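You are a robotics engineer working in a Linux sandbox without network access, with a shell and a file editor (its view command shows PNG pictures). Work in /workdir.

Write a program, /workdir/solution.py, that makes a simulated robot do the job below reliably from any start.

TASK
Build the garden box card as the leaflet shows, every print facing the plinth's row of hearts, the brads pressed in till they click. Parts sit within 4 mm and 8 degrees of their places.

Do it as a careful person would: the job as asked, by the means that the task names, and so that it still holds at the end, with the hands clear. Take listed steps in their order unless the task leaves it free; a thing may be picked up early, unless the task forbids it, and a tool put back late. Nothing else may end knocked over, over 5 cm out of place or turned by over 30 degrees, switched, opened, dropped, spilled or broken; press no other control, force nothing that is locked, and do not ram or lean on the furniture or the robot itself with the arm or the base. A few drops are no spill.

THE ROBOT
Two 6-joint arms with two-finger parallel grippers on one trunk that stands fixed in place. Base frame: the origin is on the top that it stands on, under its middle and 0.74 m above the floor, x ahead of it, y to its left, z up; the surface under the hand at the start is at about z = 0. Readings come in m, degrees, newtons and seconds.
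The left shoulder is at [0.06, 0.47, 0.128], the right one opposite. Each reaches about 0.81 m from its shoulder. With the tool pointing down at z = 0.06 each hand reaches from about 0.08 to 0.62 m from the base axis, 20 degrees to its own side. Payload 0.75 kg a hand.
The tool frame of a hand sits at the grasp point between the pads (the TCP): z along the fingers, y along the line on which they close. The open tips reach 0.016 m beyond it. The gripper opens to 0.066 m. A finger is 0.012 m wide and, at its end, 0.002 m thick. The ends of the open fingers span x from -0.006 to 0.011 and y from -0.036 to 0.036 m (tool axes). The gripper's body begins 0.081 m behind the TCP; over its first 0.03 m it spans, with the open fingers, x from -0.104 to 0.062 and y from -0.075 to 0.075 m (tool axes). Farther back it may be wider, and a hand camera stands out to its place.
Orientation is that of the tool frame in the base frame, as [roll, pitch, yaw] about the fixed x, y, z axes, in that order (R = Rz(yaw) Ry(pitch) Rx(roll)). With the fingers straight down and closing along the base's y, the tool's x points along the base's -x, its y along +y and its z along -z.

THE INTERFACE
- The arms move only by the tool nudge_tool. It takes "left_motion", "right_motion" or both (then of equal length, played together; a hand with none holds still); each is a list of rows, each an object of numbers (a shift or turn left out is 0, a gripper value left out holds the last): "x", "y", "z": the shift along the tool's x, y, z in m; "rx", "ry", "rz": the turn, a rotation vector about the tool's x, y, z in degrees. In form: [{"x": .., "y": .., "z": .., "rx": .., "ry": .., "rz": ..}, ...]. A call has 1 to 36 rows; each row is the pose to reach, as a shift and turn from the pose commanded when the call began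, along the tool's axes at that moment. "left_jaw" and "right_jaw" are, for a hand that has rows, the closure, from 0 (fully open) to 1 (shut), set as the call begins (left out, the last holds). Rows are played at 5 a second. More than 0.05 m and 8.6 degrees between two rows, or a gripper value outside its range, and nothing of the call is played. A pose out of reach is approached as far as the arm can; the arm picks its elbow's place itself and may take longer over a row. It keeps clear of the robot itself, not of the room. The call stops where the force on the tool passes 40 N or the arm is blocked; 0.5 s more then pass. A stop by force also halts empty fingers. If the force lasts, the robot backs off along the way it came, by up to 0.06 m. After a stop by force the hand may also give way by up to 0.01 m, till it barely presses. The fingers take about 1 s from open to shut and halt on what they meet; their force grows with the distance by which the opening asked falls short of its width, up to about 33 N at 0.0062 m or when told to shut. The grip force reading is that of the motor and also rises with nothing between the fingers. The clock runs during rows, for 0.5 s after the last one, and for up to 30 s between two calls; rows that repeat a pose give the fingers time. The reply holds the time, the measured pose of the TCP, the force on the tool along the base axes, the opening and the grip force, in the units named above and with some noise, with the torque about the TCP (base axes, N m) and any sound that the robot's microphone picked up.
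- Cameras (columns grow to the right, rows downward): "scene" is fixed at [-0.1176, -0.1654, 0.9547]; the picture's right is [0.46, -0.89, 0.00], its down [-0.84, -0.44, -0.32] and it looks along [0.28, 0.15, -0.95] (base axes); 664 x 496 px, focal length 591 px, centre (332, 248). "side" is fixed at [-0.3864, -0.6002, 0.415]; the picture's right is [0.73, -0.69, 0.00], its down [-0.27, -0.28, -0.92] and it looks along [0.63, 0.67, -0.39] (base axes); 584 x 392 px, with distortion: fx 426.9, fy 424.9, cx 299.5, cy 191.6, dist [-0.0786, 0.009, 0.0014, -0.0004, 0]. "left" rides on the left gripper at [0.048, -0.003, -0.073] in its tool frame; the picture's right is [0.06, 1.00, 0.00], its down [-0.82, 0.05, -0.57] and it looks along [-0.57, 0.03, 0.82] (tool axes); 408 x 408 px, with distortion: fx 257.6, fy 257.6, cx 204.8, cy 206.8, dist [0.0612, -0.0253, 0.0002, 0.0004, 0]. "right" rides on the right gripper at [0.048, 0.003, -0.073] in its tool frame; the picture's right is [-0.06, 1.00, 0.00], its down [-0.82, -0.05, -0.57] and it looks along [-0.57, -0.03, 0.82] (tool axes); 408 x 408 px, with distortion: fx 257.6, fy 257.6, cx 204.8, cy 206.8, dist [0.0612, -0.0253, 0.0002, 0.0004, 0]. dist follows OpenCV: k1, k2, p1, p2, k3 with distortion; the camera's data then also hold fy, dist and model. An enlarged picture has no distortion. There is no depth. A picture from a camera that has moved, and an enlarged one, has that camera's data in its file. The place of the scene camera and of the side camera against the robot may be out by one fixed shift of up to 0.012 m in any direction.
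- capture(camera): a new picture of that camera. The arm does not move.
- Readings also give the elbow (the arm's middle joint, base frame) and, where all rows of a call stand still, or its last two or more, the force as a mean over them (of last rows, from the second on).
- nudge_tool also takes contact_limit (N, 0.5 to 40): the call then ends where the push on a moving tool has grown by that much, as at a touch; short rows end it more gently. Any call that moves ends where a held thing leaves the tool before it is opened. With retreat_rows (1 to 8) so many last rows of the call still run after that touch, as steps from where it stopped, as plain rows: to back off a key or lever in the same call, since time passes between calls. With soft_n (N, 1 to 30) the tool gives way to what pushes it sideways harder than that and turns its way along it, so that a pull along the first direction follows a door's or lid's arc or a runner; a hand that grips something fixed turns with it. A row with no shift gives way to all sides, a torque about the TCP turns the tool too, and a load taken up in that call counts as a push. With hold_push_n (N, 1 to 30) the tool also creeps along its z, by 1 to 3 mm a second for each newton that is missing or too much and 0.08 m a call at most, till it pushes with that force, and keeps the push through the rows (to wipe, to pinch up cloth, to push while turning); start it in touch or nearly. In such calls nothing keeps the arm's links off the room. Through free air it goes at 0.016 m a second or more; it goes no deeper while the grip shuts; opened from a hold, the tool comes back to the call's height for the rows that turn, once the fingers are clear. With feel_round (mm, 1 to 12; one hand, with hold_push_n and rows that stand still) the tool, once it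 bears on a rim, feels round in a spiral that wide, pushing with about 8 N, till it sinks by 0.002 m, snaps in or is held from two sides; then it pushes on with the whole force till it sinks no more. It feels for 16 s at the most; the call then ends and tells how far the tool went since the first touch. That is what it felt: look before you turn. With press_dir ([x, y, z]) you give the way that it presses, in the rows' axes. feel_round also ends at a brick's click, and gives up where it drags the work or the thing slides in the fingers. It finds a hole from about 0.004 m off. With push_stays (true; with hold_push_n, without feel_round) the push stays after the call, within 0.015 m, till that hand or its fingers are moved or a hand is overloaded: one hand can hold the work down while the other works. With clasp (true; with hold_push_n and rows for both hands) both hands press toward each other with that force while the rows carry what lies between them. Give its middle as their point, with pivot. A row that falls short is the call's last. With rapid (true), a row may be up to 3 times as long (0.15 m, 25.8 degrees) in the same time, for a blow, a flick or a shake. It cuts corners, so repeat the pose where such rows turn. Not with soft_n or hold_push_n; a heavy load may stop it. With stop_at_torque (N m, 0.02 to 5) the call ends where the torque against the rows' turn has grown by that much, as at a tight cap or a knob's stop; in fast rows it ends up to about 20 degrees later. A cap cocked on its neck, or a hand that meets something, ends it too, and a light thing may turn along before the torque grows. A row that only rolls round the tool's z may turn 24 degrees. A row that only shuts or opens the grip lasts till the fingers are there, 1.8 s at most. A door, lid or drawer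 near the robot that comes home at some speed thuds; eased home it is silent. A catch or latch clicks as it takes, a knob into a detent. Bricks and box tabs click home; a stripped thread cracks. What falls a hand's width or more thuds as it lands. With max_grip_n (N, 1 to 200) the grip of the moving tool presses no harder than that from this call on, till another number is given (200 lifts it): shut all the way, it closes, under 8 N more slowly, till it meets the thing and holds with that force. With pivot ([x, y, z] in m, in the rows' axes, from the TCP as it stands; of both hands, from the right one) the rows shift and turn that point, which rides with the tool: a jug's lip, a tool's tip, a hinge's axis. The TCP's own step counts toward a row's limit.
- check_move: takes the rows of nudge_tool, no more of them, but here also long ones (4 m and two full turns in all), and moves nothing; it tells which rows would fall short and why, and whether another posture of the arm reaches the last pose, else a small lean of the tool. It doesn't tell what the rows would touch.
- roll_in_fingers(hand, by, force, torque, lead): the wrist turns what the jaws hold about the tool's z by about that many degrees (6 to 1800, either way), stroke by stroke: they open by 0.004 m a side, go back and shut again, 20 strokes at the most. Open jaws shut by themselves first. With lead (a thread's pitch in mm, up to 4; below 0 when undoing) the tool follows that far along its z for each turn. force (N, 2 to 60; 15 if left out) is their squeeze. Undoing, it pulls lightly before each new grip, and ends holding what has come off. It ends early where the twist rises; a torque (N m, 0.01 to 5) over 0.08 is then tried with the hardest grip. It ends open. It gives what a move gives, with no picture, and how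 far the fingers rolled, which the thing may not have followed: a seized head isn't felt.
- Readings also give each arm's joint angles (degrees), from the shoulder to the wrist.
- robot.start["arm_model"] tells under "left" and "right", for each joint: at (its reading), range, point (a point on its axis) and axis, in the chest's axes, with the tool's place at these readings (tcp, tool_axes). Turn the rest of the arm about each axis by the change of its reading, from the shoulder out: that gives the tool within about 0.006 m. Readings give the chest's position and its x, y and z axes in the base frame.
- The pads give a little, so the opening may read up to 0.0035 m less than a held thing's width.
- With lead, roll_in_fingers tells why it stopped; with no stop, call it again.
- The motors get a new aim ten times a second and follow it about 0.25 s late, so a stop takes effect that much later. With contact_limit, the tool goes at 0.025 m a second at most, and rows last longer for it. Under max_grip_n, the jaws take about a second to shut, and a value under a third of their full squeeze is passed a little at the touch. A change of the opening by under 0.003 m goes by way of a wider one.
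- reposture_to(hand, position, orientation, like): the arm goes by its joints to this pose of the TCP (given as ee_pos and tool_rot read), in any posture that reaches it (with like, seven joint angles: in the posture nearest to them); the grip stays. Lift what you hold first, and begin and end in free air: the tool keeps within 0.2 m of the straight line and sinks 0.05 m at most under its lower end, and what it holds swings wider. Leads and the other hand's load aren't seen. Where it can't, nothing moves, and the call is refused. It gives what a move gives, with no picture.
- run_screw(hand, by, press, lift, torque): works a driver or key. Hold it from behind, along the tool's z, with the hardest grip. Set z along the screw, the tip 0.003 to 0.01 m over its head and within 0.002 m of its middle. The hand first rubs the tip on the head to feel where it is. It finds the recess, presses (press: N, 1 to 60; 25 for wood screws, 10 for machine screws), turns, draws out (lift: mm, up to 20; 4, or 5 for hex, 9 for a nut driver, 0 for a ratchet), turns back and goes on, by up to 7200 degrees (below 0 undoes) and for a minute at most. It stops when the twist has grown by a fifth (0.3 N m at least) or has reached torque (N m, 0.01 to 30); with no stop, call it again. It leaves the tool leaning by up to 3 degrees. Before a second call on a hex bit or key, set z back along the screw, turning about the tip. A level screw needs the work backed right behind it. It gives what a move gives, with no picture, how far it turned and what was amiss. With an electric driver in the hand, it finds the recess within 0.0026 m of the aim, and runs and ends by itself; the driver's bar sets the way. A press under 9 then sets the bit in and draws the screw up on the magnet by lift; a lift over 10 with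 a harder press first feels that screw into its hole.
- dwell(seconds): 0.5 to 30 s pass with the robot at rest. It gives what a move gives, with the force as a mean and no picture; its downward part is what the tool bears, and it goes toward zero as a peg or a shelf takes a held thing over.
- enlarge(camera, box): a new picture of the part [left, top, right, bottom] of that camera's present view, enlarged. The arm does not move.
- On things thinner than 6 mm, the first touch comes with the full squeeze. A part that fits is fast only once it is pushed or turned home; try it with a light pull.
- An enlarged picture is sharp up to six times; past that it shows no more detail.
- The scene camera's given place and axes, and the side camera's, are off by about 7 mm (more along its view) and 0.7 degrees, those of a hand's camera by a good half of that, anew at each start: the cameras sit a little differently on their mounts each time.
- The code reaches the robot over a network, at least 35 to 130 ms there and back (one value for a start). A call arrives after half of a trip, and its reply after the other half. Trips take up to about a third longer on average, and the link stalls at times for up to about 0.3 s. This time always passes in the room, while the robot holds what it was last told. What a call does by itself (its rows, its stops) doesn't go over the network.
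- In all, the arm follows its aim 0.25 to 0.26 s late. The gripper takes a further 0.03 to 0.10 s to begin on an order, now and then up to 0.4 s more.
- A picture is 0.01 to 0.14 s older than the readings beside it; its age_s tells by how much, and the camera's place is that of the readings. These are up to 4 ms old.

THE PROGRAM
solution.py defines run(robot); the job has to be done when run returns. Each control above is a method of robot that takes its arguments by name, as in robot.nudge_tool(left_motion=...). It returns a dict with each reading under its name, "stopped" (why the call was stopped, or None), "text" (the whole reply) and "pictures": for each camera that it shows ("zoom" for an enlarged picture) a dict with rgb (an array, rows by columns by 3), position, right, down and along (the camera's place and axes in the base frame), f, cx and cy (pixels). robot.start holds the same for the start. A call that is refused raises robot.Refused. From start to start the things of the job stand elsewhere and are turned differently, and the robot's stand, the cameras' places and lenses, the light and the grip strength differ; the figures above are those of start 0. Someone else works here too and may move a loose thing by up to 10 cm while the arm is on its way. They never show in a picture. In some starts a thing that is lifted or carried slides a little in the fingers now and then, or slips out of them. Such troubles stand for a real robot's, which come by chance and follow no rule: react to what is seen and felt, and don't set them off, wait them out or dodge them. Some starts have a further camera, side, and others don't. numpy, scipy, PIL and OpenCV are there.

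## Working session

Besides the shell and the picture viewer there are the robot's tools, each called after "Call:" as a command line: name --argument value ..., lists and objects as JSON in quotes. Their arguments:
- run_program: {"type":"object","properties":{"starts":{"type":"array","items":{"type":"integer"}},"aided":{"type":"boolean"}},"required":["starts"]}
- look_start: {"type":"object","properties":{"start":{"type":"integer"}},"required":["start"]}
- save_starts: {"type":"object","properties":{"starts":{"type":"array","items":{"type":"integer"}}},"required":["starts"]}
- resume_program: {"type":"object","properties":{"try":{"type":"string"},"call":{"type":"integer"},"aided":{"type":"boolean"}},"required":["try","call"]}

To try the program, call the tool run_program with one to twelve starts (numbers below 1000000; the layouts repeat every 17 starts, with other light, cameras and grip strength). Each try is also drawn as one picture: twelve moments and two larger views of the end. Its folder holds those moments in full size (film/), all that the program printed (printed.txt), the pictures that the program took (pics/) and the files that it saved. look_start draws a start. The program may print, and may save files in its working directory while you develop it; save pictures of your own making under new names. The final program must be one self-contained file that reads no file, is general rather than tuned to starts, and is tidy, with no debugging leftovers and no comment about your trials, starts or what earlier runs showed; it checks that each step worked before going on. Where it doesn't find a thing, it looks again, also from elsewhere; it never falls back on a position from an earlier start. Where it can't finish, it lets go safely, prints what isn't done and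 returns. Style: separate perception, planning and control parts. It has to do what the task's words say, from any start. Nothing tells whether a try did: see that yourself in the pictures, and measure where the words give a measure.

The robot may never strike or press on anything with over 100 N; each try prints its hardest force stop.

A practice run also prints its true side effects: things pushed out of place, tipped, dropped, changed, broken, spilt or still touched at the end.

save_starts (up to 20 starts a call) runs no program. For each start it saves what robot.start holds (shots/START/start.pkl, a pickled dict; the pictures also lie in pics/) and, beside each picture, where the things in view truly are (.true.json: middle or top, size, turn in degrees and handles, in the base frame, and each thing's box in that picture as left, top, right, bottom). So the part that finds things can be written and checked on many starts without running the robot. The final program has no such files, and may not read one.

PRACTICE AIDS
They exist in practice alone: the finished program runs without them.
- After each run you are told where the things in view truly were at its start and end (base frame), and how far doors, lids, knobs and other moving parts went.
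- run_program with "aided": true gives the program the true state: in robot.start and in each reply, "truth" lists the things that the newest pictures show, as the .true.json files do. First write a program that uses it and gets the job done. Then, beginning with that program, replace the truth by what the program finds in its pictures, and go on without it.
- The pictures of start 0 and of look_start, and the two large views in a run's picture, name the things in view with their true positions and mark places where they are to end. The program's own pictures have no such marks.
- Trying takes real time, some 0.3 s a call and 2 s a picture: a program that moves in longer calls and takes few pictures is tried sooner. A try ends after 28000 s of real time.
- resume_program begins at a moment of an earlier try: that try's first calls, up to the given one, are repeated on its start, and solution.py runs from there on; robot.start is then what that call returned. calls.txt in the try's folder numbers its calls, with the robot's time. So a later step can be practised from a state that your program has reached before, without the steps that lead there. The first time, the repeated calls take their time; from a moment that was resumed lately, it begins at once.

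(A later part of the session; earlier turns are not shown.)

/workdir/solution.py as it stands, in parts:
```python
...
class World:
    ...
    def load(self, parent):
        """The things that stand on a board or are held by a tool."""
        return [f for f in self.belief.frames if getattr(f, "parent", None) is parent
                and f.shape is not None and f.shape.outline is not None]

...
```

Call:
run_program --starts '[155,156,157,158,159,160,161,162,163,164,165,166]'

```text
start 155: the program ran to its end; ended at 1254 s after 743 calls; force stops 0; side effects: none; picture: runs/048_start155/film.png
truly, at the start (base frame, m): slotted plinth middle [0.202, 0.071, 0.009], turned -27.0 degrees; sky panel middle [0.169, 0.311, 0.065], turned -86.0 degrees; tree cut-out middle [0.254, -0.205, 0.057], turned -90.0 degrees; cloud cut-out middle [0.254, -0.275, 0.058], turned -90.0 degrees; sun cut-out middle [0.254, -0.135, 0.062], turned -90.0 degrees; hill strip middle [0.129, 0.308, 0.038], turned -86.0 degrees; pink flower cut-out middle [0.2, -0.231, 0.041], turned -90.0 degrees; orange flower cut-out middle [0.2, -0.283, 0.044], turned -90.0 degrees; butterfly cut-out middle [0.2, -0.179, 0.047], turned -90.0 degrees; red flower cut-out middle [0.2, -0.127, 0.039], turned -90.0 degrees; meadow strip middle [0.087, 0.305, 0.028], turned -86.0 degrees; hello banner middle [0.045, 0.302, 0.022], turned -86.0 degrees; dotted side wall middle [0.212, 0.314, 0.071], turned -86.0 degrees; dotted side wall middle [0.254, 0.317, 0.071], turned -86.0 degrees; roof strip middle [0.114, -0.205, 0.03], turned -90.0 degrees; pink brad middle [0.082, -0.068, 0.009], turned 167.0 degrees
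truly, at the end (base frame, m): slotted plinth middle [0.188, 0.056, 0.009], turned -89.0 degrees; sky panel middle [0.243, 0.058, 0.063], turned -89.0 degrees; tree cut-out middle [0.218, 0.101, 0.055], turned -89.0 degrees; cloud cut-out middle [0.221, 0.057, 0.056], turned -89.0 degrees; sun cut-out middle [0.222, 0.013, 0.06], turned -89.0 degrees; hill strip middle [0.199, 0.057, 0.036], turned -89.0 degrees; pink flower cut-out middle [0.176, 0.107, 0.039], turned -89.0 degrees; orange flower cut-out middle [0.177, 0.074, 0.042], turned -89.0 degrees; butterfly cut-out middle [0.177, 0.039, 0.045], turned -89.0 degrees; red flower cut-out middle [0.178, 0.005, 0.037], turned -89.0 degrees; meadow strip middle [0.155, 0.056, 0.026], turned -89.0 degrees; hello banner middle [0.133, 0.055, 0.02], turned -89.0 degrees; dotted side wall middle [0.186, 0.13, 0.069], turned -179.0 degrees; dotted side wall middle [0.189, -0.018, 0.069], turned -179.0 degrees; roof strip middle [0.188, 0.057, 0.128], turned -89.0 degrees; pink brad middle [0.187, 0.102, 0.131], turned 140.0 degrees
The box card is built.

start 156: the program ran to its end; ended at 1209 s after 730 calls; force stops 0; side effects: none; picture: runs/048_start156/film.png
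truly, at the start (base frame, m): slotted plinth middle [0.173, 0.005, 0.009], turned -13.0 degrees; sky panel middle [0.17, 0.265, 0.065], turned -90.0 degrees; tree cut-out middle [0.25, -0.265, 0.057], turned -88.0 degrees; cloud cut-out middle [0.252, -0.335, 0.058], turned -88.0 degrees; sun cut-out middle [0.247, -0.196, 0.062], turned -88.0 degrees; hill strip middle [0.129, 0.265, 0.038], turned -90.0 degrees; pink flower cut-out middle [0.197, -0.294, 0.041], turned -88.0 degrees; orange flower cut-out middle [0.199, -0.346, 0.044], turned -88.0 degrees; butterfly cut-out middle [0.195, -0.242, 0.047], turned -88.0 degrees; red flower cut-out middle [0.193, -0.19, 0.039], turned -88.0 degrees; meadow strip middle [0.087, 0.265, 0.028], turned -90.0 degrees; hello banner middle [0.045, 0.265, 0.022], turned -90.0 degrees; dotted side wall middle [0.213, 0.265, 0.071], turned -90.0 degrees; dotted side wall middle [0.255, 0.265, 0.071], turned -90.0 degrees; roof strip middle [0.11, -0.271, 0.03], turned -88.0 degrees; pink brad middle [0.09, -0.119, 0.009], turned 135.0 degrees
truly, at the end (base frame, m): slotted plinth middle [0.19, 0.058, 0.009], turned -93.0 degrees; sky panel middle [0.247, 0.055, 0.063], turned -93.0 degrees; tree cut-out middle [0.223, 0.1, 0.055], turned -93.0 degrees; cloud cut-out middle [0.223, 0.056, 0.056], turned -92.0 degrees; sun cut-out middle [0.221, 0.012, 0.06], turned -93.0 degrees; hill strip middle [0.201, 0.057, 0.036], turned -93.0 degrees; pink flower cut-out middle [0.182, 0.109, 0.039], turned -93.0 degrees; orange flower cut-out middle [0.18, 0.075, 0.042], turned -92.0 degrees; butterfly cut-out middle [0.179, 0.041, 0.045], turned -93.0 degrees; red flower cut-out middle [0.177, 0.007, 0.037], turned -92.0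 degrees; meadow strip middle [0.157, 0.059, 0.026], turned -93.0 degrees; hello banner middle [0.135, 0.061, 0.02], turned -93.0 degrees; dotted side wall middle [0.194, 0.132, 0.069], turned 177.0 degrees; dotted side wall middle [0.187, -0.016, 0.069], turned 177.0 degrees; roof strip middle [0.191, 0.058, 0.128], turned 87.0 degrees; pink brad middle [0.189, 0.013, 0.131], turned 43.0 degrees
The box card is built.

start 157: the program ran to its end; ended at 1054 s after 663 calls; force stops 0; side effects: none; picture: runs/048_start157/film.png
truly, at the start (base frame, m): slotted plinth middle [0.215, 0.03, 0.009], turned 74.0 degrees; sky panel middle [0.167, 0.272, 0.065], turned -87.0 degrees; tree cut-out middle [0.253, -0.257, 0.057], turned -90.0 degrees; cloud cut-out middle [0.254, -0.327, 0.058], turned -90.0 degrees; sun cut-out middle [0.253, -0.187, 0.062], turned -90.0 degrees; hill strip middle [0.126, 0.27, 0.038], turned -87.0 degrees; pink flower cut-out middle [0.2, -0.283, 0.041], turned -90.0 degrees; orange flower cut-out middle [0.2, -0.335, 0.044], turned -90.0 degrees; butterfly cut-out middle [0.199, -0.231, 0.047], turned -90.0 degrees; red flower cut-out middle [0.199, -0.179, 0.039], turned -90.0 degrees; meadow strip middle [0.084, 0.268, 0.028], turned -87.0 degrees; hello banner middle [0.042, 0.266, 0.022], turned -87.0 degrees; dotted side wall middle [0.21, 0.274, 0.071], turned -87.0 degrees; dotted side wall middle [0.252, 0.276, 0.071], turned -87.0 degrees; roof strip middle [0.113, -0.258, 0.03], turned -90.0 degrees; pink brad middle [-0.003, 0.138, 0.009], turned -119.0 degrees
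truly, at the end (base frame, m): slotted plinth middle [0.185, 0.058, 0.009], turned -90.0 degrees; sky panel middle [0.242, 0.059, 0.063], turned -90.0 degrees; tree cut-out middle [0.218, 0.102, 0.055], turned -90.0 degrees; cloud cut-out middle [0.218, 0.058, 0.056], turned -89.0 degrees; sun cut-out middle [0.218, 0.014, 0.06], turned -89.0 degrees; hill strip middle [0.196, 0.058, 0.036], turned -90.0 degrees; pink flower cut-out middle [0.173, 0.109, 0.039], turned -89.0 degrees; orange flower cut-out middle [0.174, 0.075, 0.042], turned -90.0 degrees; butterfly cut-out middle [0.174, 0.04, 0.045], turned -90.0 degrees; red flower cut-out middle [0.174, 0.006, 0.037], turned -89.0 degrees; meadow strip middle [0.152, 0.058, 0.026], turned -90.0 degrees; hello banner middle [0.13, 0.058, 0.02], turned -90.0 degrees; dotted side wall middle [0.185, 0.132, 0.069], turned -180.0 degrees; dotted side wall middle [0.186, -0.016, 0.069], turned -180.0 degrees; roof strip middle [0.186, 0.059, 0.128], turned 90.0 degrees; pink brad middle [0.186, 0.104, 0.131], turned -148.0 degrees
The box card is built.

start 158: the program ran to its end; ended at 984 s after 619 calls; force stops 0; side effects: none; picture: runs/048_start158/film.png
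truly, at the start (base frame, m): slotted plinth middle [0.149, 0.048, 0.009], turned -74.0 degrees; sky panel middle [0.17, 0.265, 0.065], turned -90.0 degrees; tree cut-out middle [0.244, -0.263, 0.057], turned -89.0 degrees; cloud cut-out middle [0.245, -0.333, 0.058], turned -89.0 degrees; sun cut-out middle [0.243, -0.193, 0.062], turned -89.0 degrees; hill strip middle [0.129, 0.265, 0.038], turned -90.0 degrees; pink flower cut-out middle [0.191, -0.29, 0.041], turned -89.0 degrees; orange flower cut-out middle [0.191, -0.342, 0.044], turned -89.0 degrees; butterfly cut-out middle [0.19, -0.238, 0.047], turned -89.0 degrees; red flower cut-out middle [0.189, -0.186, 0.039], turned -89.0 degrees; meadow strip middle [0.087, 0.265, 0.028], turned -90.0 degrees; hello banner middle [0.045, 0.265, 0.022], turned -90.0 degrees; dotted side wall middle [0.213, 0.265, 0.071], turned -90.0 degrees; dotted side wall middle [0.255, 0.265, 0.071], turned -90.0 degrees; roof strip middle [0.104, -0.265, 0.03], turned -89.0 degrees; pink brad middle [0.298, -0.195, 0.009], turned -168.0 degrees
truly, at the end (base frame, m): slotted plinth middle [0.187, 0.06, 0.009], turned -90.0 degrees; sky panel middle [0.242, 0.06, 0.063], turned -90.0 degrees; tree cut-out middle [0.22, 0.103, 0.055], turned -90.0 degrees; cloud cut-out middle [0.22, 0.059, 0.056], turned -90.0 degrees; sun cut-out middle [0.22, 0.016, 0.06], turned -90.0 degrees; hill strip middle [0.198, 0.06, 0.036], turned -90.0 degrees; pink flower cut-out middle [0.176, 0.111, 0.039], turned -90.0 degrees; orange flower cut-out middle [0.176, 0.076, 0.042], turned -90.0 degrees; butterfly cut-out middle [0.176, 0.043, 0.045], turned -90.0 degrees; red flower cut-out middle [0.177, 0.009, 0.037], turned -90.0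 degrees; meadow strip middle [0.154, 0.06, 0.026], turned -90.0 degrees; hello banner middle [0.132, 0.06, 0.02], turned -90.0 degrees; dotted side wall middle [0.188, 0.134, 0.069], turned -180.0 degrees; dotted side wall middle [0.188, -0.014, 0.069], turned -180.0 degrees; roof strip middle [0.188, 0.06, 0.128], turned -90.0 degrees; pink brad middle [0.188, 0.06, 0.131], turned -51.0 degrees
The box card is built.

start 159: the program ran to its end; ended at 1172 s after 734 calls; force stops 0; side effects: none; picture: runs/048_start159/film.png
truly, at the start (base frame, m): slotted plinth middle [0.169, 0.024, 0.009], turned -72.0 degrees; sky panel middle [0.17, 0.259, 0.065], turned -89.0 degrees; tree cut-out middle [0.25, -0.256, 0.057], turned -85.0 degrees; cloud cut-out middle [0.256, -0.326, 0.058], turned -85.0 degrees; sun cut-out middle [0.244, -0.186, 0.062], turned -85.0 degrees; hill strip middle [0.13, 0.258, 0.038], turned -89.0 degrees; pink flower cut-out middle [0.198, -0.286, 0.041], turned -85.0 degrees; orange flower cut-out middle [0.203, -0.338, 0.044], turned -85.0 degrees; butterfly cut-out middle [0.194, -0.234, 0.047], turned -85.0 degrees; red flower cut-out middle [0.19, -0.182, 0.039], turned -85.0 degrees; meadow strip middle [0.088, 0.257, 0.028], turned -89.0 degrees; hello banner middle [0.046, 0.257, 0.022], turned -89.0 degrees; dotted side wall middle [0.214, 0.259, 0.071], turned -89.0 degrees; dotted side wall middle [0.256, 0.26, 0.071], turned -89.0 degrees; roof strip middle [0.111, -0.267, 0.03], turned -85.0 degrees; pink brad middle [0.293, -0.293, 0.009], turned -11.0 degrees
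truly, at the end (base frame, m): slotted plinth middle [0.194, 0.062, 0.009], turned -89.0 degrees; sky panel middle [0.251, 0.062, 0.063], turned -89.0 degrees; tree cut-out middle [0.227, 0.106, 0.055], turned -90.0 degrees; cloud cut-out middle [0.227, 0.062, 0.056], turned -89.0 degrees; sun cut-out middle [0.228, 0.018, 0.06], turned -89.0 degrees; hill strip middle [0.205, 0.062, 0.036], turned -89.0 degrees; pink flower cut-out middle [0.182, 0.112, 0.039], turned -90.0 degrees; orange flower cut-out middle [0.183, 0.078, 0.042], turned -89.0 degrees; butterfly cut-out middle [0.183, 0.044, 0.045], turned -89.0 degrees; red flower cut-out middle [0.184, 0.011, 0.037], turned -89.0 degrees; meadow strip middle [0.161, 0.062, 0.026], turned -89.0 degrees; hello banner middle [0.139, 0.061, 0.02], turned -89.0 degrees; dotted side wall middle [0.193, 0.136, 0.069], turned -179.0 degrees; dotted side wall middle [0.196, -0.012, 0.069], turned -179.0 degrees; roof strip middle [0.195, 0.062, 0.128], turned 91.0 degrees; pink brad middle [0.195, 0.017, 0.131], turned 79.0 degrees
The box card is built.

start 160: the program ran to its end; ended at 1105 s after 661 calls; force stops 1, the hardest at 40 N; side effects: none; picture: runs/048_start160/film.png
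truly, at the start (base frame, m): slotted plinth middle [0.201, 0.049, 0.009], turned 141.0 degrees; sky panel middle [0.162, 0.258, 0.065], turned -93.0 degrees; tree cut-out middle [0.248, -0.268, 0.057], turned -88.0 degrees; cloud cut-out middle [0.251, -0.338, 0.058], turned -88.0 degrees; sun cut-out middle [0.246, -0.198, 0.062], turned -88.0 degrees; hill strip middle [0.122, 0.26, 0.038], turned -93.0 degrees; pink flower cut-out middle [0.196, -0.296, 0.041], turned -88.0 degrees; orange flower cut-out middle [0.197, -0.348, 0.044], turned -88.0 degrees; butterfly cut-out middle [0.194, -0.244, 0.047], turned -88.0 degrees; red flower cut-out middle [0.192, -0.192, 0.039], turned -88.0 degrees; meadow strip middle [0.08, 0.262, 0.028], turned -93.0 degrees; hello banner middle [0.038, 0.265, 0.022], turned -93.0 degrees; dotted side wall middle [0.206, 0.256, 0.071], turned -93.0 degrees; dotted side wall middle [0.248, 0.253, 0.071], turned -93.0 degrees; roof strip middle [0.109, -0.273, 0.03], turned -88.0 degrees; pink brad middle [0.222, -0.112, 0.009], turned -76.0 degrees
truly, at the end (base frame, m): slotted plinth middle [0.185, 0.059, 0.009], turned -91.0 degrees; sky panel middle [0.242, 0.059, 0.063], turned -91.0 degrees; tree cut-out middle [0.218, 0.102, 0.055], turned -91.0 degrees; cloud cut-out middle [0.218, 0.059, 0.056], turned -91.0 degrees; sun cut-out middle [0.217, 0.014, 0.06], turned -91.0 degrees; hill strip middle [0.196, 0.059, 0.036], turned -91.0 degrees; pink flower cut-out middle [0.175, 0.11, 0.039], turned -91.0 degrees; orange flower cut-out middle [0.174, 0.076, 0.042], turned -90.0 degrees; butterfly cut-out middle [0.173, 0.042, 0.045], turned -91.0 degrees; red flower cut-out middle [0.173, 0.008, 0.037], turned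 -91.0 degrees; meadow strip middle [0.152, 0.06, 0.026], turned -91.0 degrees; hello banner middle [0.13, 0.06, 0.02], turned -91.0 degrees; dotted side wall middle [0.186, 0.133, 0.069], turned 179.0 degrees; dotted side wall middle [0.183, -0.015, 0.069], turned 179.0 degrees; roof strip middle [0.185, 0.059, 0.128], turned 89.0 degrees; pink brad middle [0.184, 0.014, 0.131], turned 71.0 degrees
The box card is built.

start 161: the program ran to its end; ended at 1048 s after 641 calls; force stops 0; side effects: none; picture: runs/048_start161/film.png
truly, at the start (base frame, m): slotted plinth middle [0.196, 0.044, 0.009], turned -152.0 degrees; sky panel middle [0.17, 0.265, 0.065], turned -90.0 degrees; tree cut-out middle [0.254, -0.255, 0.057], turned -90.0 degrees; cloud cut-out middle [0.254, -0.325, 0.058], turned -90.0 degrees; sun cut-out middle [0.254, -0.185, 0.062], turned -90.0 degrees; hill strip middle [0.129, 0.265, 0.038], turned -90.0 degrees; pink flower cut-out middle [0.2, -0.281, 0.041], turned -90.0 degrees; orange flower cut-out middle [0.2, -0.333, 0.044], turned -90.0 degrees; butterfly cut-out middle [0.2, -0.229, 0.047], turned -90.0 degrees; red flower cut-out middle [0.2, -0.177, 0.039], turned -90.0 degrees; meadow strip middle [0.087, 0.265, 0.028], turned -90.0 degrees; hello banner middle [0.045, 0.265, 0.022], turned -90.0 degrees; dotted side wall middle [0.213, 0.265, 0.071], turned -90.0 degrees; dotted side wall middle [0.255, 0.265, 0.071], turned -90.0 degrees; roof strip middle [0.114, -0.255, 0.03], turned -90.0 degrees; pink brad middle [-0.022, -0.175, 0.009], turned -68.0 degrees
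truly, at the end (base frame, m): slotted plinth middle [0.183, 0.055, 0.009], turned -91.0 degrees; sky panel middle [0.238, 0.055, 0.063], turned -91.0 degrees; tree cut-out middle [0.215, 0.099, 0.055], turned -91.0 degrees; cloud cut-out middle [0.216, 0.055, 0.056], turned -91.0 degrees; sun cut-out middle [0.215, 0.01, 0.06], turned -91.0 degrees; hill strip middle [0.194, 0.055, 0.036], turned -91.0 degrees; pink flower cut-out middle [0.173, 0.107, 0.039], turned -91.0 degrees; orange flower cut-out middle [0.172, 0.072, 0.042], turned -91.0 degrees; butterfly cut-out middle [0.172, 0.039, 0.045], turned -91.0 degrees; red flower cut-out middle [0.171, 0.004, 0.037], turned -91.0 degrees; meadow strip middle [0.15, 0.056, 0.026], turned -91.0 degrees; hello banner middle [0.128, 0.056, 0.02], turned -91.0 degrees; dotted side wall middle [0.185, 0.129, 0.069], turned 179.0 degrees; dotted side wall middle [0.183, -0.019, 0.069], turned 179.0 degrees; roof strip middle [0.184, 0.055, 0.128], turned 89.0 degrees; pink brad middle [0.184, 0.01, 0.131], turned -159.0 degrees
The box card is built.

start 162: the program ran to its end; ended at 1164 s after 675 calls; force stops 0; side effects: none; picture: runs/048_start162/film.png
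truly, at the start (base frame, m): slotted plinth middle [0.222, 0.046, 0.009], turned -171.0 degrees; sky panel middle [0.15, 0.261, 0.065], turned -89.0 degrees; tree cut-out middle [0.254, -0.255, 0.057], turned -90.0 degrees; cloud cut-out middle [0.254, -0.325, 0.058], turned -90.0 degrees; sun cut-out middle [0.254, -0.185, 0.062], turned -90.0 degrees; hill strip middle [0.11, 0.26, 0.038], turned -89.0 degrees; pink flower cut-out middle [0.2, -0.281, 0.041], turned -90.0 degrees; orange flower cut-out middle [0.2, -0.333, 0.044], turned -90.0 degrees; butterfly cut-out middle [0.2, -0.229, 0.047], turned -90.0 degrees; red flower cut-out middle [0.2, -0.177, 0.039], turned -90.0 degrees; meadow strip middle [0.068, 0.259, 0.028], turned -89.0 degrees; hello banner middle [0.026, 0.258, 0.022], turned -89.0 degrees; dotted side wall middle [0.194, 0.262, 0.071], turned -89.0 degrees; dotted side wall middle [0.236, 0.263, 0.071], turned -89.0 degrees; roof strip middle [0.114, -0.255, 0.03], turned -90.0 degrees; pink brad middle [0.308, -0.121, 0.009], turned 56.0 degrees
truly, at the end (base frame, m): slotted plinth middle [0.189, 0.058, 0.009], turned -90.0 degrees; sky panel middle [0.246, 0.058, 0.063], turned -90.0 degrees; tree cut-out middle [0.22, 0.102, 0.055], turned -90.0 degrees; cloud cut-out middle [0.224, 0.058, 0.056], turned -90.0 degrees; sun cut-out middle [0.222, 0.014, 0.06], turned -90.0 degrees; hill strip middle [0.2, 0.058, 0.036], turned -90.0 degrees; pink flower cut-out middle [0.178, 0.109, 0.039], turned -90.0 degrees; orange flower cut-out middle [0.178, 0.075, 0.042], turned -90.0 degrees; butterfly cut-out middle [0.178, 0.041, 0.045], turned -90.0 degrees; red flower cut-out middle [0.178, 0.007, 0.037], turned -90.0 degrees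; meadow strip middle [0.156, 0.058, 0.026], turned -90.0 degrees; hello banner middle [0.134, 0.058, 0.02], turned -90.0 degrees; dotted side wall middle [0.189, 0.132, 0.069], turned -180.0 degrees; dotted side wall middle [0.189, -0.016, 0.069], turned 180.0 degrees; roof strip middle [0.19, 0.058, 0.128], turned 90.0 degrees; pink brad middle [0.19, 0.013, 0.131], turned 28.0 degrees
The box card is built.

start 163: the program ran to its end; ended at 1194 s after 707 calls; force stops 0; side effects: none; picture: runs/048_start163/film.png
truly, at the start (base frame, m): slotted plinth middle [0.218, -0.014, 0.009], turned 103.0 degrees; sky panel middle [0.156, 0.271, 0.065], turned -89.0 degrees; tree cut-out middle [0.254, -0.255, 0.057], turned -90.0 degrees; cloud cut-out middle [0.254, -0.325, 0.058], turned -90.0 degrees; sun cut-out middle [0.254, -0.185, 0.062], turned -90.0 degrees; hill strip middle [0.115, 0.271, 0.038], turned -89.0 degrees; pink flower cut-out middle [0.2, -0.281, 0.041], turned -90.0 degrees; orange flower cut-out middle [0.2, -0.333, 0.044], turned -90.0 degrees; butterfly cut-out middle [0.2, -0.229, 0.047], turned -90.0 degrees; red flower cut-out middle [0.2, -0.177, 0.039], turned -90.0 degrees; meadow strip middle [0.073, 0.27, 0.028], turned -89.0 degrees; hello banner middle [0.031, 0.269, 0.022], turned -89.0 degrees; dotted side wall middle [0.199, 0.272, 0.071], turned -89.0 degrees; dotted side wall middle [0.241, 0.273, 0.071], turned -89.0 degrees; roof strip middle [0.114, -0.255, 0.03], turned -90.0 degrees; pink brad middle [0.122, -0.111, 0.009], turned 25.0 degrees
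truly, at the end (base frame, m): slotted plinth middle [0.191, 0.057, 0.009], turned -90.0 degrees; sky panel middle [0.246, 0.058, 0.063], turned -90.0 degrees; tree cut-out middle [0.222, 0.101, 0.055], turned -90.0 degrees; cloud cut-out middle [0.223, 0.057, 0.056], turned -90.0 degrees; sun cut-out middle [0.224, 0.013, 0.06], turned -90.0 degrees; hill strip middle [0.202, 0.058, 0.036], turned -90.0 degrees; pink flower cut-out middle [0.179, 0.108, 0.039], turned -90.0 degrees; orange flower cut-out middle [0.18, 0.074, 0.042], turned -89.0 degrees; butterfly cut-out middle [0.18, 0.04, 0.045], turned -90.0 degrees; red flower cut-out middle [0.18, 0.006, 0.037], turned -90.0 degrees; meadow strip middle [0.158, 0.058, 0.026], turned -90.0 degrees; hello banner middle [0.136, 0.057, 0.02], turned -90.0 degrees; dotted side wall middle [0.19, 0.132, 0.069], turned -180.0 degrees; dotted side wall middle [0.191, -0.017, 0.069], turned -180.0 degrees; roof strip middle [0.19, 0.057, 0.128], turned 90.0 degrees; pink brad middle [0.19, 0.012, 0.131], turned -53.0 degrees
The box card is built.

start 164: the program ran to its end; ended at 1099 s after 680 calls; force stops 0; side effects: none; picture: runs/048_start164/film.png
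truly, at the start (base frame, m): slotted plinth middle [0.212, 0.033, 0.009], turned 144.0 degrees; sky panel middle [0.169, 0.271, 0.065], turned -87.0 degrees; tree cut-out middle [0.256, -0.26, 0.057], turned -88.0 degrees; cloud cut-out middle [0.259, -0.33, 0.058], turned -88.0 degrees; sun cut-out middle [0.254, -0.19, 0.062], turned -88.0 degrees; hill strip middle [0.128, 0.269, 0.038], turned -87.0 degrees; pink flower cut-out middle [0.203, -0.288, 0.041], turned -88.0 degrees; orange flower cut-out middle [0.205, -0.34, 0.044], turned -88.0 degrees; butterfly cut-out middle [0.201, -0.236, 0.047], turned -88.0 degrees; red flower cut-out middle [0.2, -0.184, 0.039], turned -88.0 degrees; meadow strip middle [0.086, 0.266, 0.028], turned -87.0 degrees; hello banner middle [0.044, 0.264, 0.022], turned -87.0 degrees; dotted side wall middle [0.212, 0.274, 0.071], turned -87.0 degrees; dotted side wall middle [0.254, 0.276, 0.071], turned -87.0 degrees; roof strip middle [0.116, -0.265, 0.03], turned -88.0 degrees; pink brad middle [0.315, -0.163, 0.009], turned 114.0 degrees
truly, at the end (base frame, m): slotted plinth middle [0.189, 0.058, 0.009], turned -90.0 degrees; sky panel middle [0.244, 0.058, 0.063], turned -90.0 degrees; tree cut-out middle [0.22, 0.102, 0.055], turned -90.0 degrees; cloud cut-out middle [0.222, 0.058, 0.056], turned -90.0 degrees; sun cut-out middle [0.222, 0.014, 0.06], turned -90.0 degrees; hill strip middle [0.2, 0.058, 0.036], turned -90.0 degrees; pink flower cut-out middle [0.178, 0.109, 0.039], turned -90.0 degrees; orange flower cut-out middle [0.178, 0.075, 0.042], turned -91.0 degrees; butterfly cut-out middle [0.178, 0.042, 0.045], turned -91.0 degrees; red flower cut-out middle [0.178, 0.007, 0.037], turned -90.0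 degrees; meadow strip middle [0.156, 0.059, 0.026], turned -90.0 degrees; hello banner middle [0.134, 0.059, 0.02], turned -90.0 degrees; dotted side wall middle [0.189, 0.132, 0.069], turned 180.0 degrees; dotted side wall middle [0.188, -0.016, 0.069], turned 180.0 degrees; roof strip middle [0.189, 0.058, 0.128], turned 90.0 degrees; pink brad middle [0.189, 0.013, 0.131], turned 26.0 degrees
The box card is built.

start 165: the program ran to its end; ended at 989 s after 603 calls; force stops 0; side effects: none; picture: runs/048_start165/film.png
truly, at the start (base frame, m): slotted plinth middle [0.207, 0.023, 0.009], turned 39.0 degrees; sky panel middle [0.173, 0.25, 0.065], turned -88.0 degrees; tree cut-out middle [0.254, -0.255, 0.057], turned -90.0 degrees; cloud cut-out middle [0.254, -0.325, 0.058], turned -90.0 degrees; sun cut-out middle [0.254, -0.185, 0.062], turned -90.0 degrees; hill strip middle [0.133, 0.249, 0.038], turned -88.0 degrees; pink flower cut-out middle [0.2, -0.281, 0.041], turned -90.0 degrees; orange flower cut-out middle [0.2, -0.333, 0.044], turned -90.0 degrees; butterfly cut-out middle [0.2, -0.229, 0.047], turned -90.0 degrees; red flower cut-out middle [0.2, -0.177, 0.039], turned -90.0 degrees; meadow strip middle [0.091, 0.247, 0.028], turned -88.0 degrees; hello banner middle [0.049, 0.246, 0.022], turned -88.0 degrees; dotted side wall middle [0.217, 0.252, 0.071], turned -88.0 degrees; dotted side wall middle [0.258, 0.253, 0.071], turned -88.0 degrees; roof strip middle [0.114, -0.255, 0.03], turned -90.0 degrees; pink brad middle [0.284, -0.395, 0.009], turned -24.0 degrees
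truly, at the end (base frame, m): slotted plinth middle [0.187, 0.06, 0.009], turned -89.0 degrees; sky panel middle [0.242, 0.061, 0.063], turned -89.0 degrees; tree cut-out middle [0.217, 0.104, 0.055], turned -89.0 degrees; cloud cut-out middle [0.22, 0.06, 0.056], turned -89.0 degrees; sun cut-out middle [0.221, 0.016, 0.06], turned -89.0 degrees; hill strip middle [0.198, 0.06, 0.036], turned -89.0 degrees; pink flower cut-out middle [0.175, 0.11, 0.039], turned -89.0 degrees; orange flower cut-out middle [0.176, 0.076, 0.042], turned -89.0 degrees; butterfly cut-out middle [0.176, 0.042, 0.045], turned -89.0 degrees; red flower cut-out middle [0.177, 0.008, 0.037], turned -89.0 degrees; meadow strip middle [0.154, 0.059, 0.026], turned -89.0 degrees; hello banner middle [0.132, 0.059, 0.02], turned -89.0 degrees; dotted side wall middle [0.185, 0.134, 0.069], turned -179.0 degrees; dotted side wall middle [0.189, -0.014, 0.069], turned -179.0 degrees; roof strip middle [0.187, 0.06, 0.128], turned 91.0 degrees; pink brad middle [0.186, 0.105, 0.131], turned 136.0 degrees
The box card is built.

start 166: the program ran to its end; ended at 1023 s after 597 calls; force stops 0; side effects: none; picture: runs/048_start166/film.png
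truly, at the start (base frame, m): slotted plinth middle [0.217, 0.003, 0.009], turned 89.0 degrees; sky panel middle [0.149, 0.269, 0.065], turned -91.0 degrees; tree cut-out middle [0.254, -0.255, 0.057], turned -90.0 degrees; cloud cut-out middle [0.254, -0.325, 0.058], turned -90.0 degrees; sun cut-out middle [0.254, -0.185, 0.062], turned -90.0 degrees; hill strip middle [0.109, 0.27, 0.038], turned -91.0 degrees; pink flower cut-out middle [0.2, -0.281, 0.041], turned -90.0 degrees; orange flower cut-out middle [0.2, -0.333, 0.044], turned -90.0 degrees; butterfly cut-out middle [0.2, -0.229, 0.047], turned -90.0 degrees; red flower cut-out middle [0.2, -0.177, 0.039], turned -90.0 degrees; meadow strip middle [0.067, 0.271, 0.028], turned -91.0 degrees; hello banner middle [0.025, 0.271, 0.022], turned -91.0 degrees; dotted side wall middle [0.193, 0.269, 0.071], turned -91.0 degrees; dotted side wall middle [0.235, 0.268, 0.071], turned -91.0 degrees; roof strip middle [0.114, -0.255, 0.03], turned -90.0 degrees; pink brad middle [0.32, -0.121, 0.009], turned -4.0 degrees
truly, at the end (base frame, m): slotted plinth middle [0.19, 0.058, 0.009], turned -89.0 degrees; sky panel middle [0.247, 0.059, 0.063], turned -89.0 degrees; tree cut-out middle [0.221, 0.102, 0.055], turned -89.0 degrees; cloud cut-out middle [0.223, 0.058, 0.056], turned -89.0 degrees; sun cut-out middle [0.224, 0.014, 0.06], turned -89.0 degrees; hill strip middle [0.201, 0.058, 0.036], turned -89.0 degrees; pink flower cut-out middle [0.179, 0.108, 0.039], turned -90.0 degrees; orange flower cut-out middle [0.179, 0.075, 0.042], turned -90.0 degrees; butterfly cut-out middle [0.179, 0.04, 0.045], turned -89.0 degrees; red flower cut-out middle [0.18, 0.006, 0.037], turned -90.0 degrees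; meadow strip middle [0.157, 0.058, 0.026], turned -89.0 degrees; hello banner middle [0.135, 0.058, 0.02], turned -90.0 degrees; dotted side wall middle [0.189, 0.132, 0.069], turned -180.0 degrees; dotted side wall middle [0.191, -0.017, 0.069], turned -180.0 degrees; roof strip middle [0.189, 0.058, 0.128], turned 91.0 degrees; pink brad middle [0.189, 0.103, 0.131], turned 129.0 degrees
The box card is built.
```

```bash
cd /workdir; ls runs/048_start160/film; for s in $(seq 155 166); do echo $s $(grep -n reposture runs/048_start$s/calls.txt | cut -d: -f2 | awk '{printf "%s(%ss) ",$1,$2}'); done; python3 - <<'E'
import cv2,numpy as np,glob
ims=[];ends=[]
for s in range(155,167):
    p=sorted(glob.glob(f'runs/048_start{s}/pics/*_zoom.png'),key=lambda f:int(f.split('/')[-1].split('_')[0]))[-1]
    i=cv2.rotate(cv2.resize(cv2.imread(p),(400,400)),cv2.ROTATE_180)
    cv2.putText(i,str(s),(5,28),0,1,(0,255,255),2);ims.append(i)
cv2.imwrite('/tmp/ends.png',np.vstack([np.hstack(ims[k:k+4]) for k in (0,4,8)]))
E
```

```text
00_0s.png
01_35s.png
02_81s.png
03_128s.png
04_182s.png
05_257s.png
06_326s.png
07_464s.png
08_642s.png
09_804s.png
10_951s.png
11_1105s.png
155 1(1.0s) 3(5.7s) 321(528.6s)
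156 1(1.0s) 3(5.8s) 250(389.8s)
157 1(0.9s) 3(5.7s)
158 1(0.9s) 3(5.6s)
159 1(1.0s) 3(5.7s)
160 1(1.0s) 3(5.8s) 607(1011.6s)
161 1(1.0s) 3(5.8s)
162 1(0.9s) 3(5.8s)
163 1(1.0s) 3(5.7s)
164 1(1.0s) 3(6.0s)
165 1(0.9s) 3(5.8s)
166 1(1.0s) 3(6.0s)
```

View /tmp/ends.png

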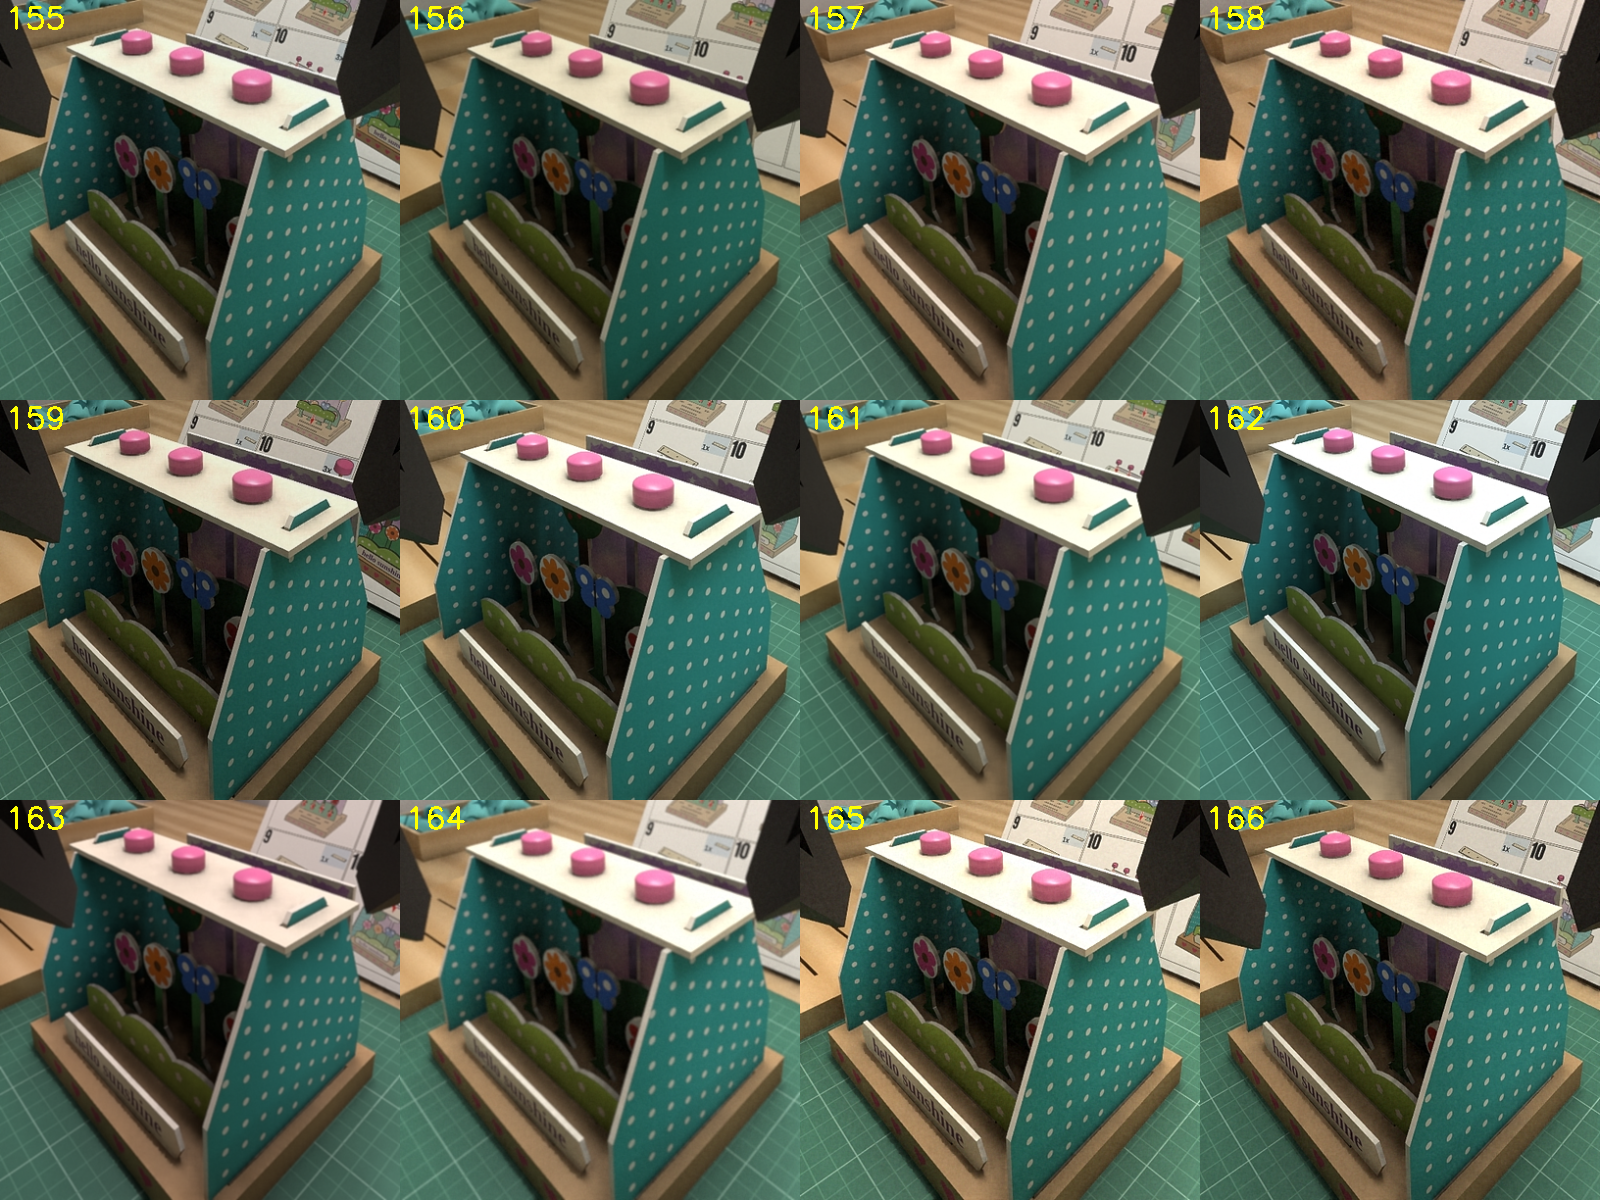

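View /workdir/runs/048_start160/film.png

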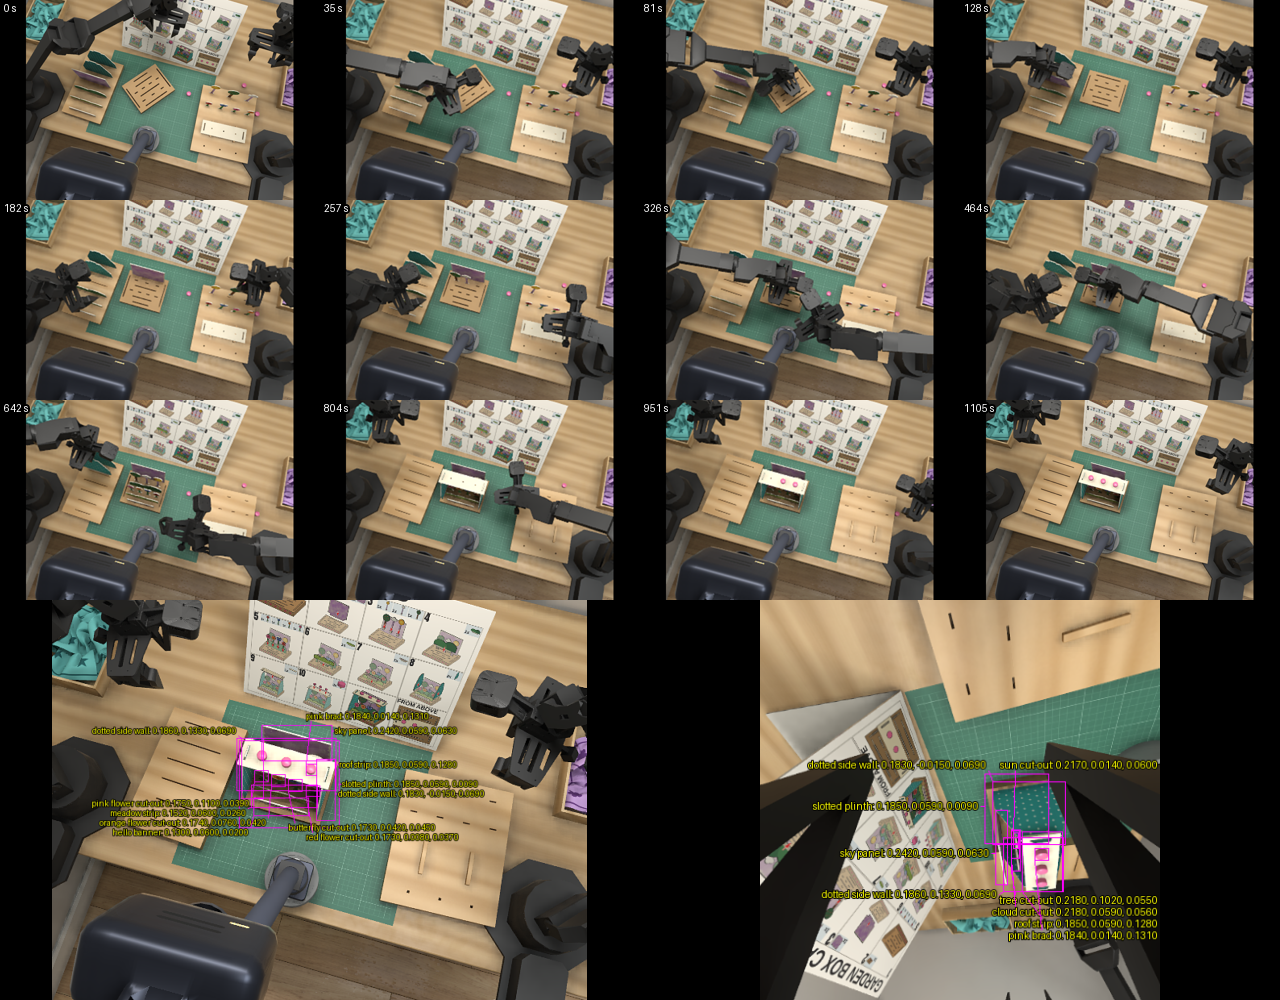

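```bash
cd /workdir; python3 - <<'E'
import cv2,numpy as np,glob
rows=[]
for s,c in ((155,321),(156,250),(160,607)):
    calls=[l.split() for l in open(f'runs/048_start{s}/calls.txt') if l[0].isdigit()]
    enl=[int(l[0]) for l in calls if l[-1]=='enlarge']
    P=sorted(glob.glob(f'runs/048_start{s}/pics/*_zoom.png'),key=lambda f:int(f.split('/')[-1].split('_')[0]))
    k=np.searchsorted(enl,c);print(s,len(enl),len(P),enl[k-3:k+4],[(l[0],l[1]) for l in calls[c-8:c+3]])
    ims=[]
    for j in range(k-2,k+3):
        i=cv2.resize(cv2.imread(P[j]),(380,380));cv2.putText(i,f'{s} c{enl[j]}',(5,28),0,.9,(0,255,255),2);ims.append(i)
    rows.append(np.hstack(ims))
cv2.imwrite('/tmp/st.png',np.vstack(rows))
E
```

```text
155 187 187 [307, 310, 319, 326, 327, 329, 332] [('314', '518.3'), ('315', '519.7'), ('316', '521.4'), ('317', '522.4'), ('318', '523.9'), ('319', '524.1'), ('320', '527.7'), ('321', '528.6'), ('322', '530.2'), ('323', '531.2'), ('324', '535.9')]
156 184 184 [231, 234, 247, 255, 256, 258, 261] [('243', '376.3'), ('244', '377.2'), ('245', '381.4'), ('246', '382.8'), ('247', '382.9'), ('248', '388.0'), ('249', '389.0'), ('250', '389.8'), ('251', '391.4'), ('252', '392.4'), ('253', '397.2')]
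160 175 175 [598, 601, 603, 611, 612, 614, 615] [('600', '1005.6'), ('601', '1005.7'), ('602', '1007.1'), ('603', '1007.1'), ('604', '1008.1'), ('605', '1009.9'), ('606', '1010.8'), ('607', '1011.6'), ('608', '1013.0'), ('609', '1015.2'), ('610', '1019.3')]
```

View /tmp/st.png

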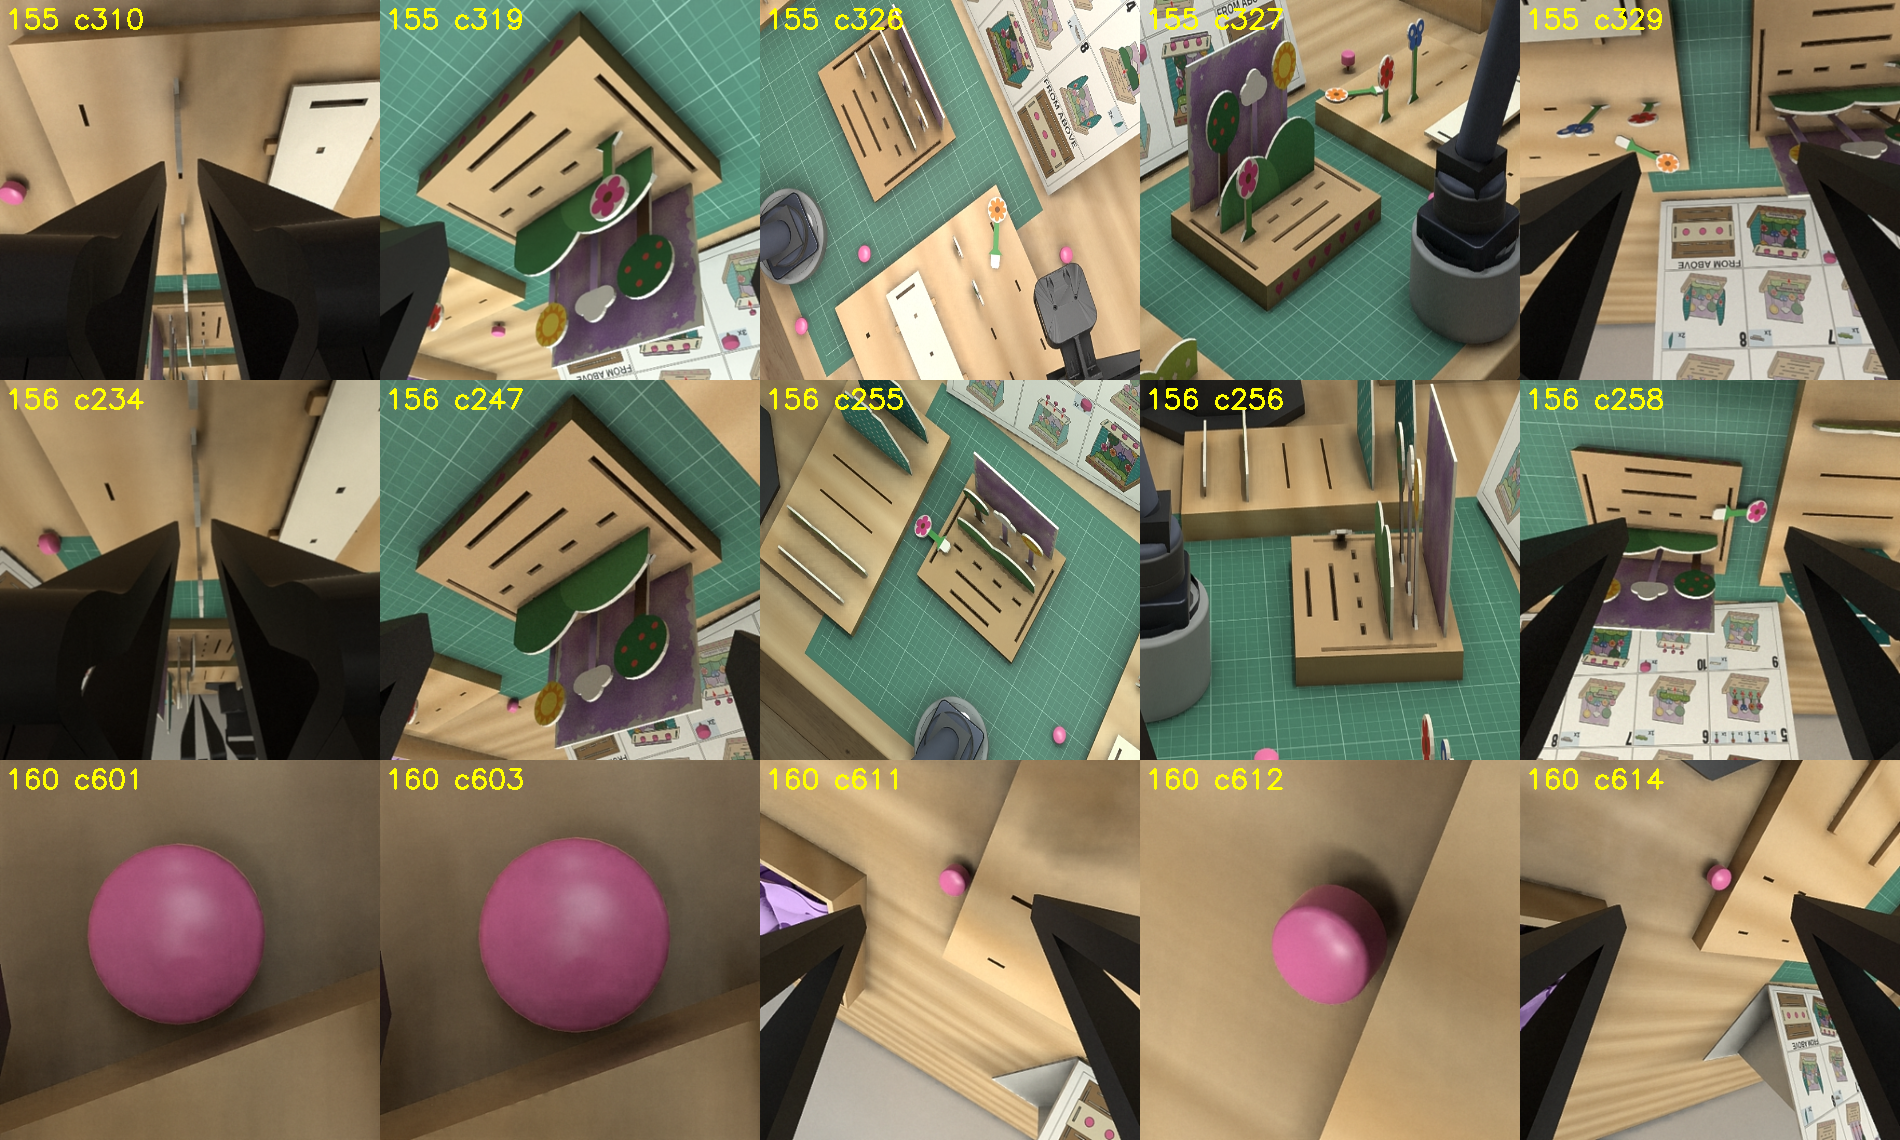

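```bash
cd /workdir; cmp solution.py /tmp/final_048.py && echo same; python3 - <<'E'
import glob,json,numpy as np,cv2
for s in range(155,167):
    calls=[l.split() for l in open(f'runs/048_start{s}/calls.txt') if l[0].isdigit()]
    enl=[int(l[0]) for l in calls if l[-1]=='enlarge']
    J=sorted(glob.glob(f'runs/048_start{s}/pics/*_zoom.json'),key=lambda f:int(f.split('/')[-1].split('_')[0]))
    pos=[json.load(open(j))['position'] for j in J]
    print(s,len(calls),'scene pictures at calls',[c for c,p in zip(enl,pos) if p[2]>.7])
ims=[]
for s in (159,163):
    P=sorted(glob.glob(f'runs/048_start{s}/pics/*_zoom.png'),key=lambda f:int(f.split('/')[-1].split('_')[0]))
    T=[cv2.resize(cv2.imread(p),(100,100)) for p in P];T+=[T[0]*0]*(-len(T)%19)
    ims.append(np.vstack([np.hstack(T[k:k+19]) for k in range(0,len(T),19)]))
cv2.imwrite('/tmp/all159.png',ims[0])
E
grep -nE "#" solution.py | grep -iE "start|run |trial|debug|todo|drill|earlier" ; grep -n "^import\|^from" solution.py; sed -n 1,22p solution.py
```

```text
same
155 743 scene pictures at calls [5, 6, 7, 8, 9, 326]
156 730 scene pictures at calls [5, 6, 7, 8, 9, 255]
157 663 scene pictures at calls [5, 6, 7, 8, 9]
158 619 scene pictures at calls [5, 6, 7, 8, 9]
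159 734 scene pictures at calls [5, 6, 7, 8, 9, 657]
160 661 scene pictures at calls [5, 6, 7, 8, 9]
161 641 scene pictures at calls [5, 6, 7, 8, 9]
162 675 scene pictures at calls [5, 6, 7, 8, 9, 609]
163 707 scene pictures at calls [5, 6, 7, 8, 9]
164 680 scene pictures at calls [5, 6, 7, 8, 9]
165 603 scene pictures at calls [5, 6, 7, 8, 9]
166 597 scene pictures at calls [5, 6, 7, 8, 9]
8:import itertools
9:from contextlib import contextmanager, suppress
10:from functools import cache, cached_property
11:from typing import NamedTuple
13:import cv2
14:import numpy as np
15:from scipy.ndimage import gaussian_filter1d
16:from scipy.sparse.csgraph import dijkstra
17:from scipy.spatial.transform import Rotation
"""Builds the garden box card with two arms.

One hand carries a part while the other one watches it with its camera. Every picture is matched
against edge models of the things, which keeps one joint estimate of their poses and of the arms'
errors. The file has six parts: geometry, models, perception, planning, control and the job.
Lengths are in metres and angles in radians, unless a name or a comment says otherwise.
"""
import itertools
from contextlib import contextmanager, suppress
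from functools import cache, cached_property
from typing import NamedTuple

import cv2
import numpy as np
from scipy.ndimage import gaussian_filter1d
from scipy.sparse.csgraph import dijkstra
from scipy.spatial.transform import Rotation

# ======================================================================================
# Geometry
# ======================================================================================
```

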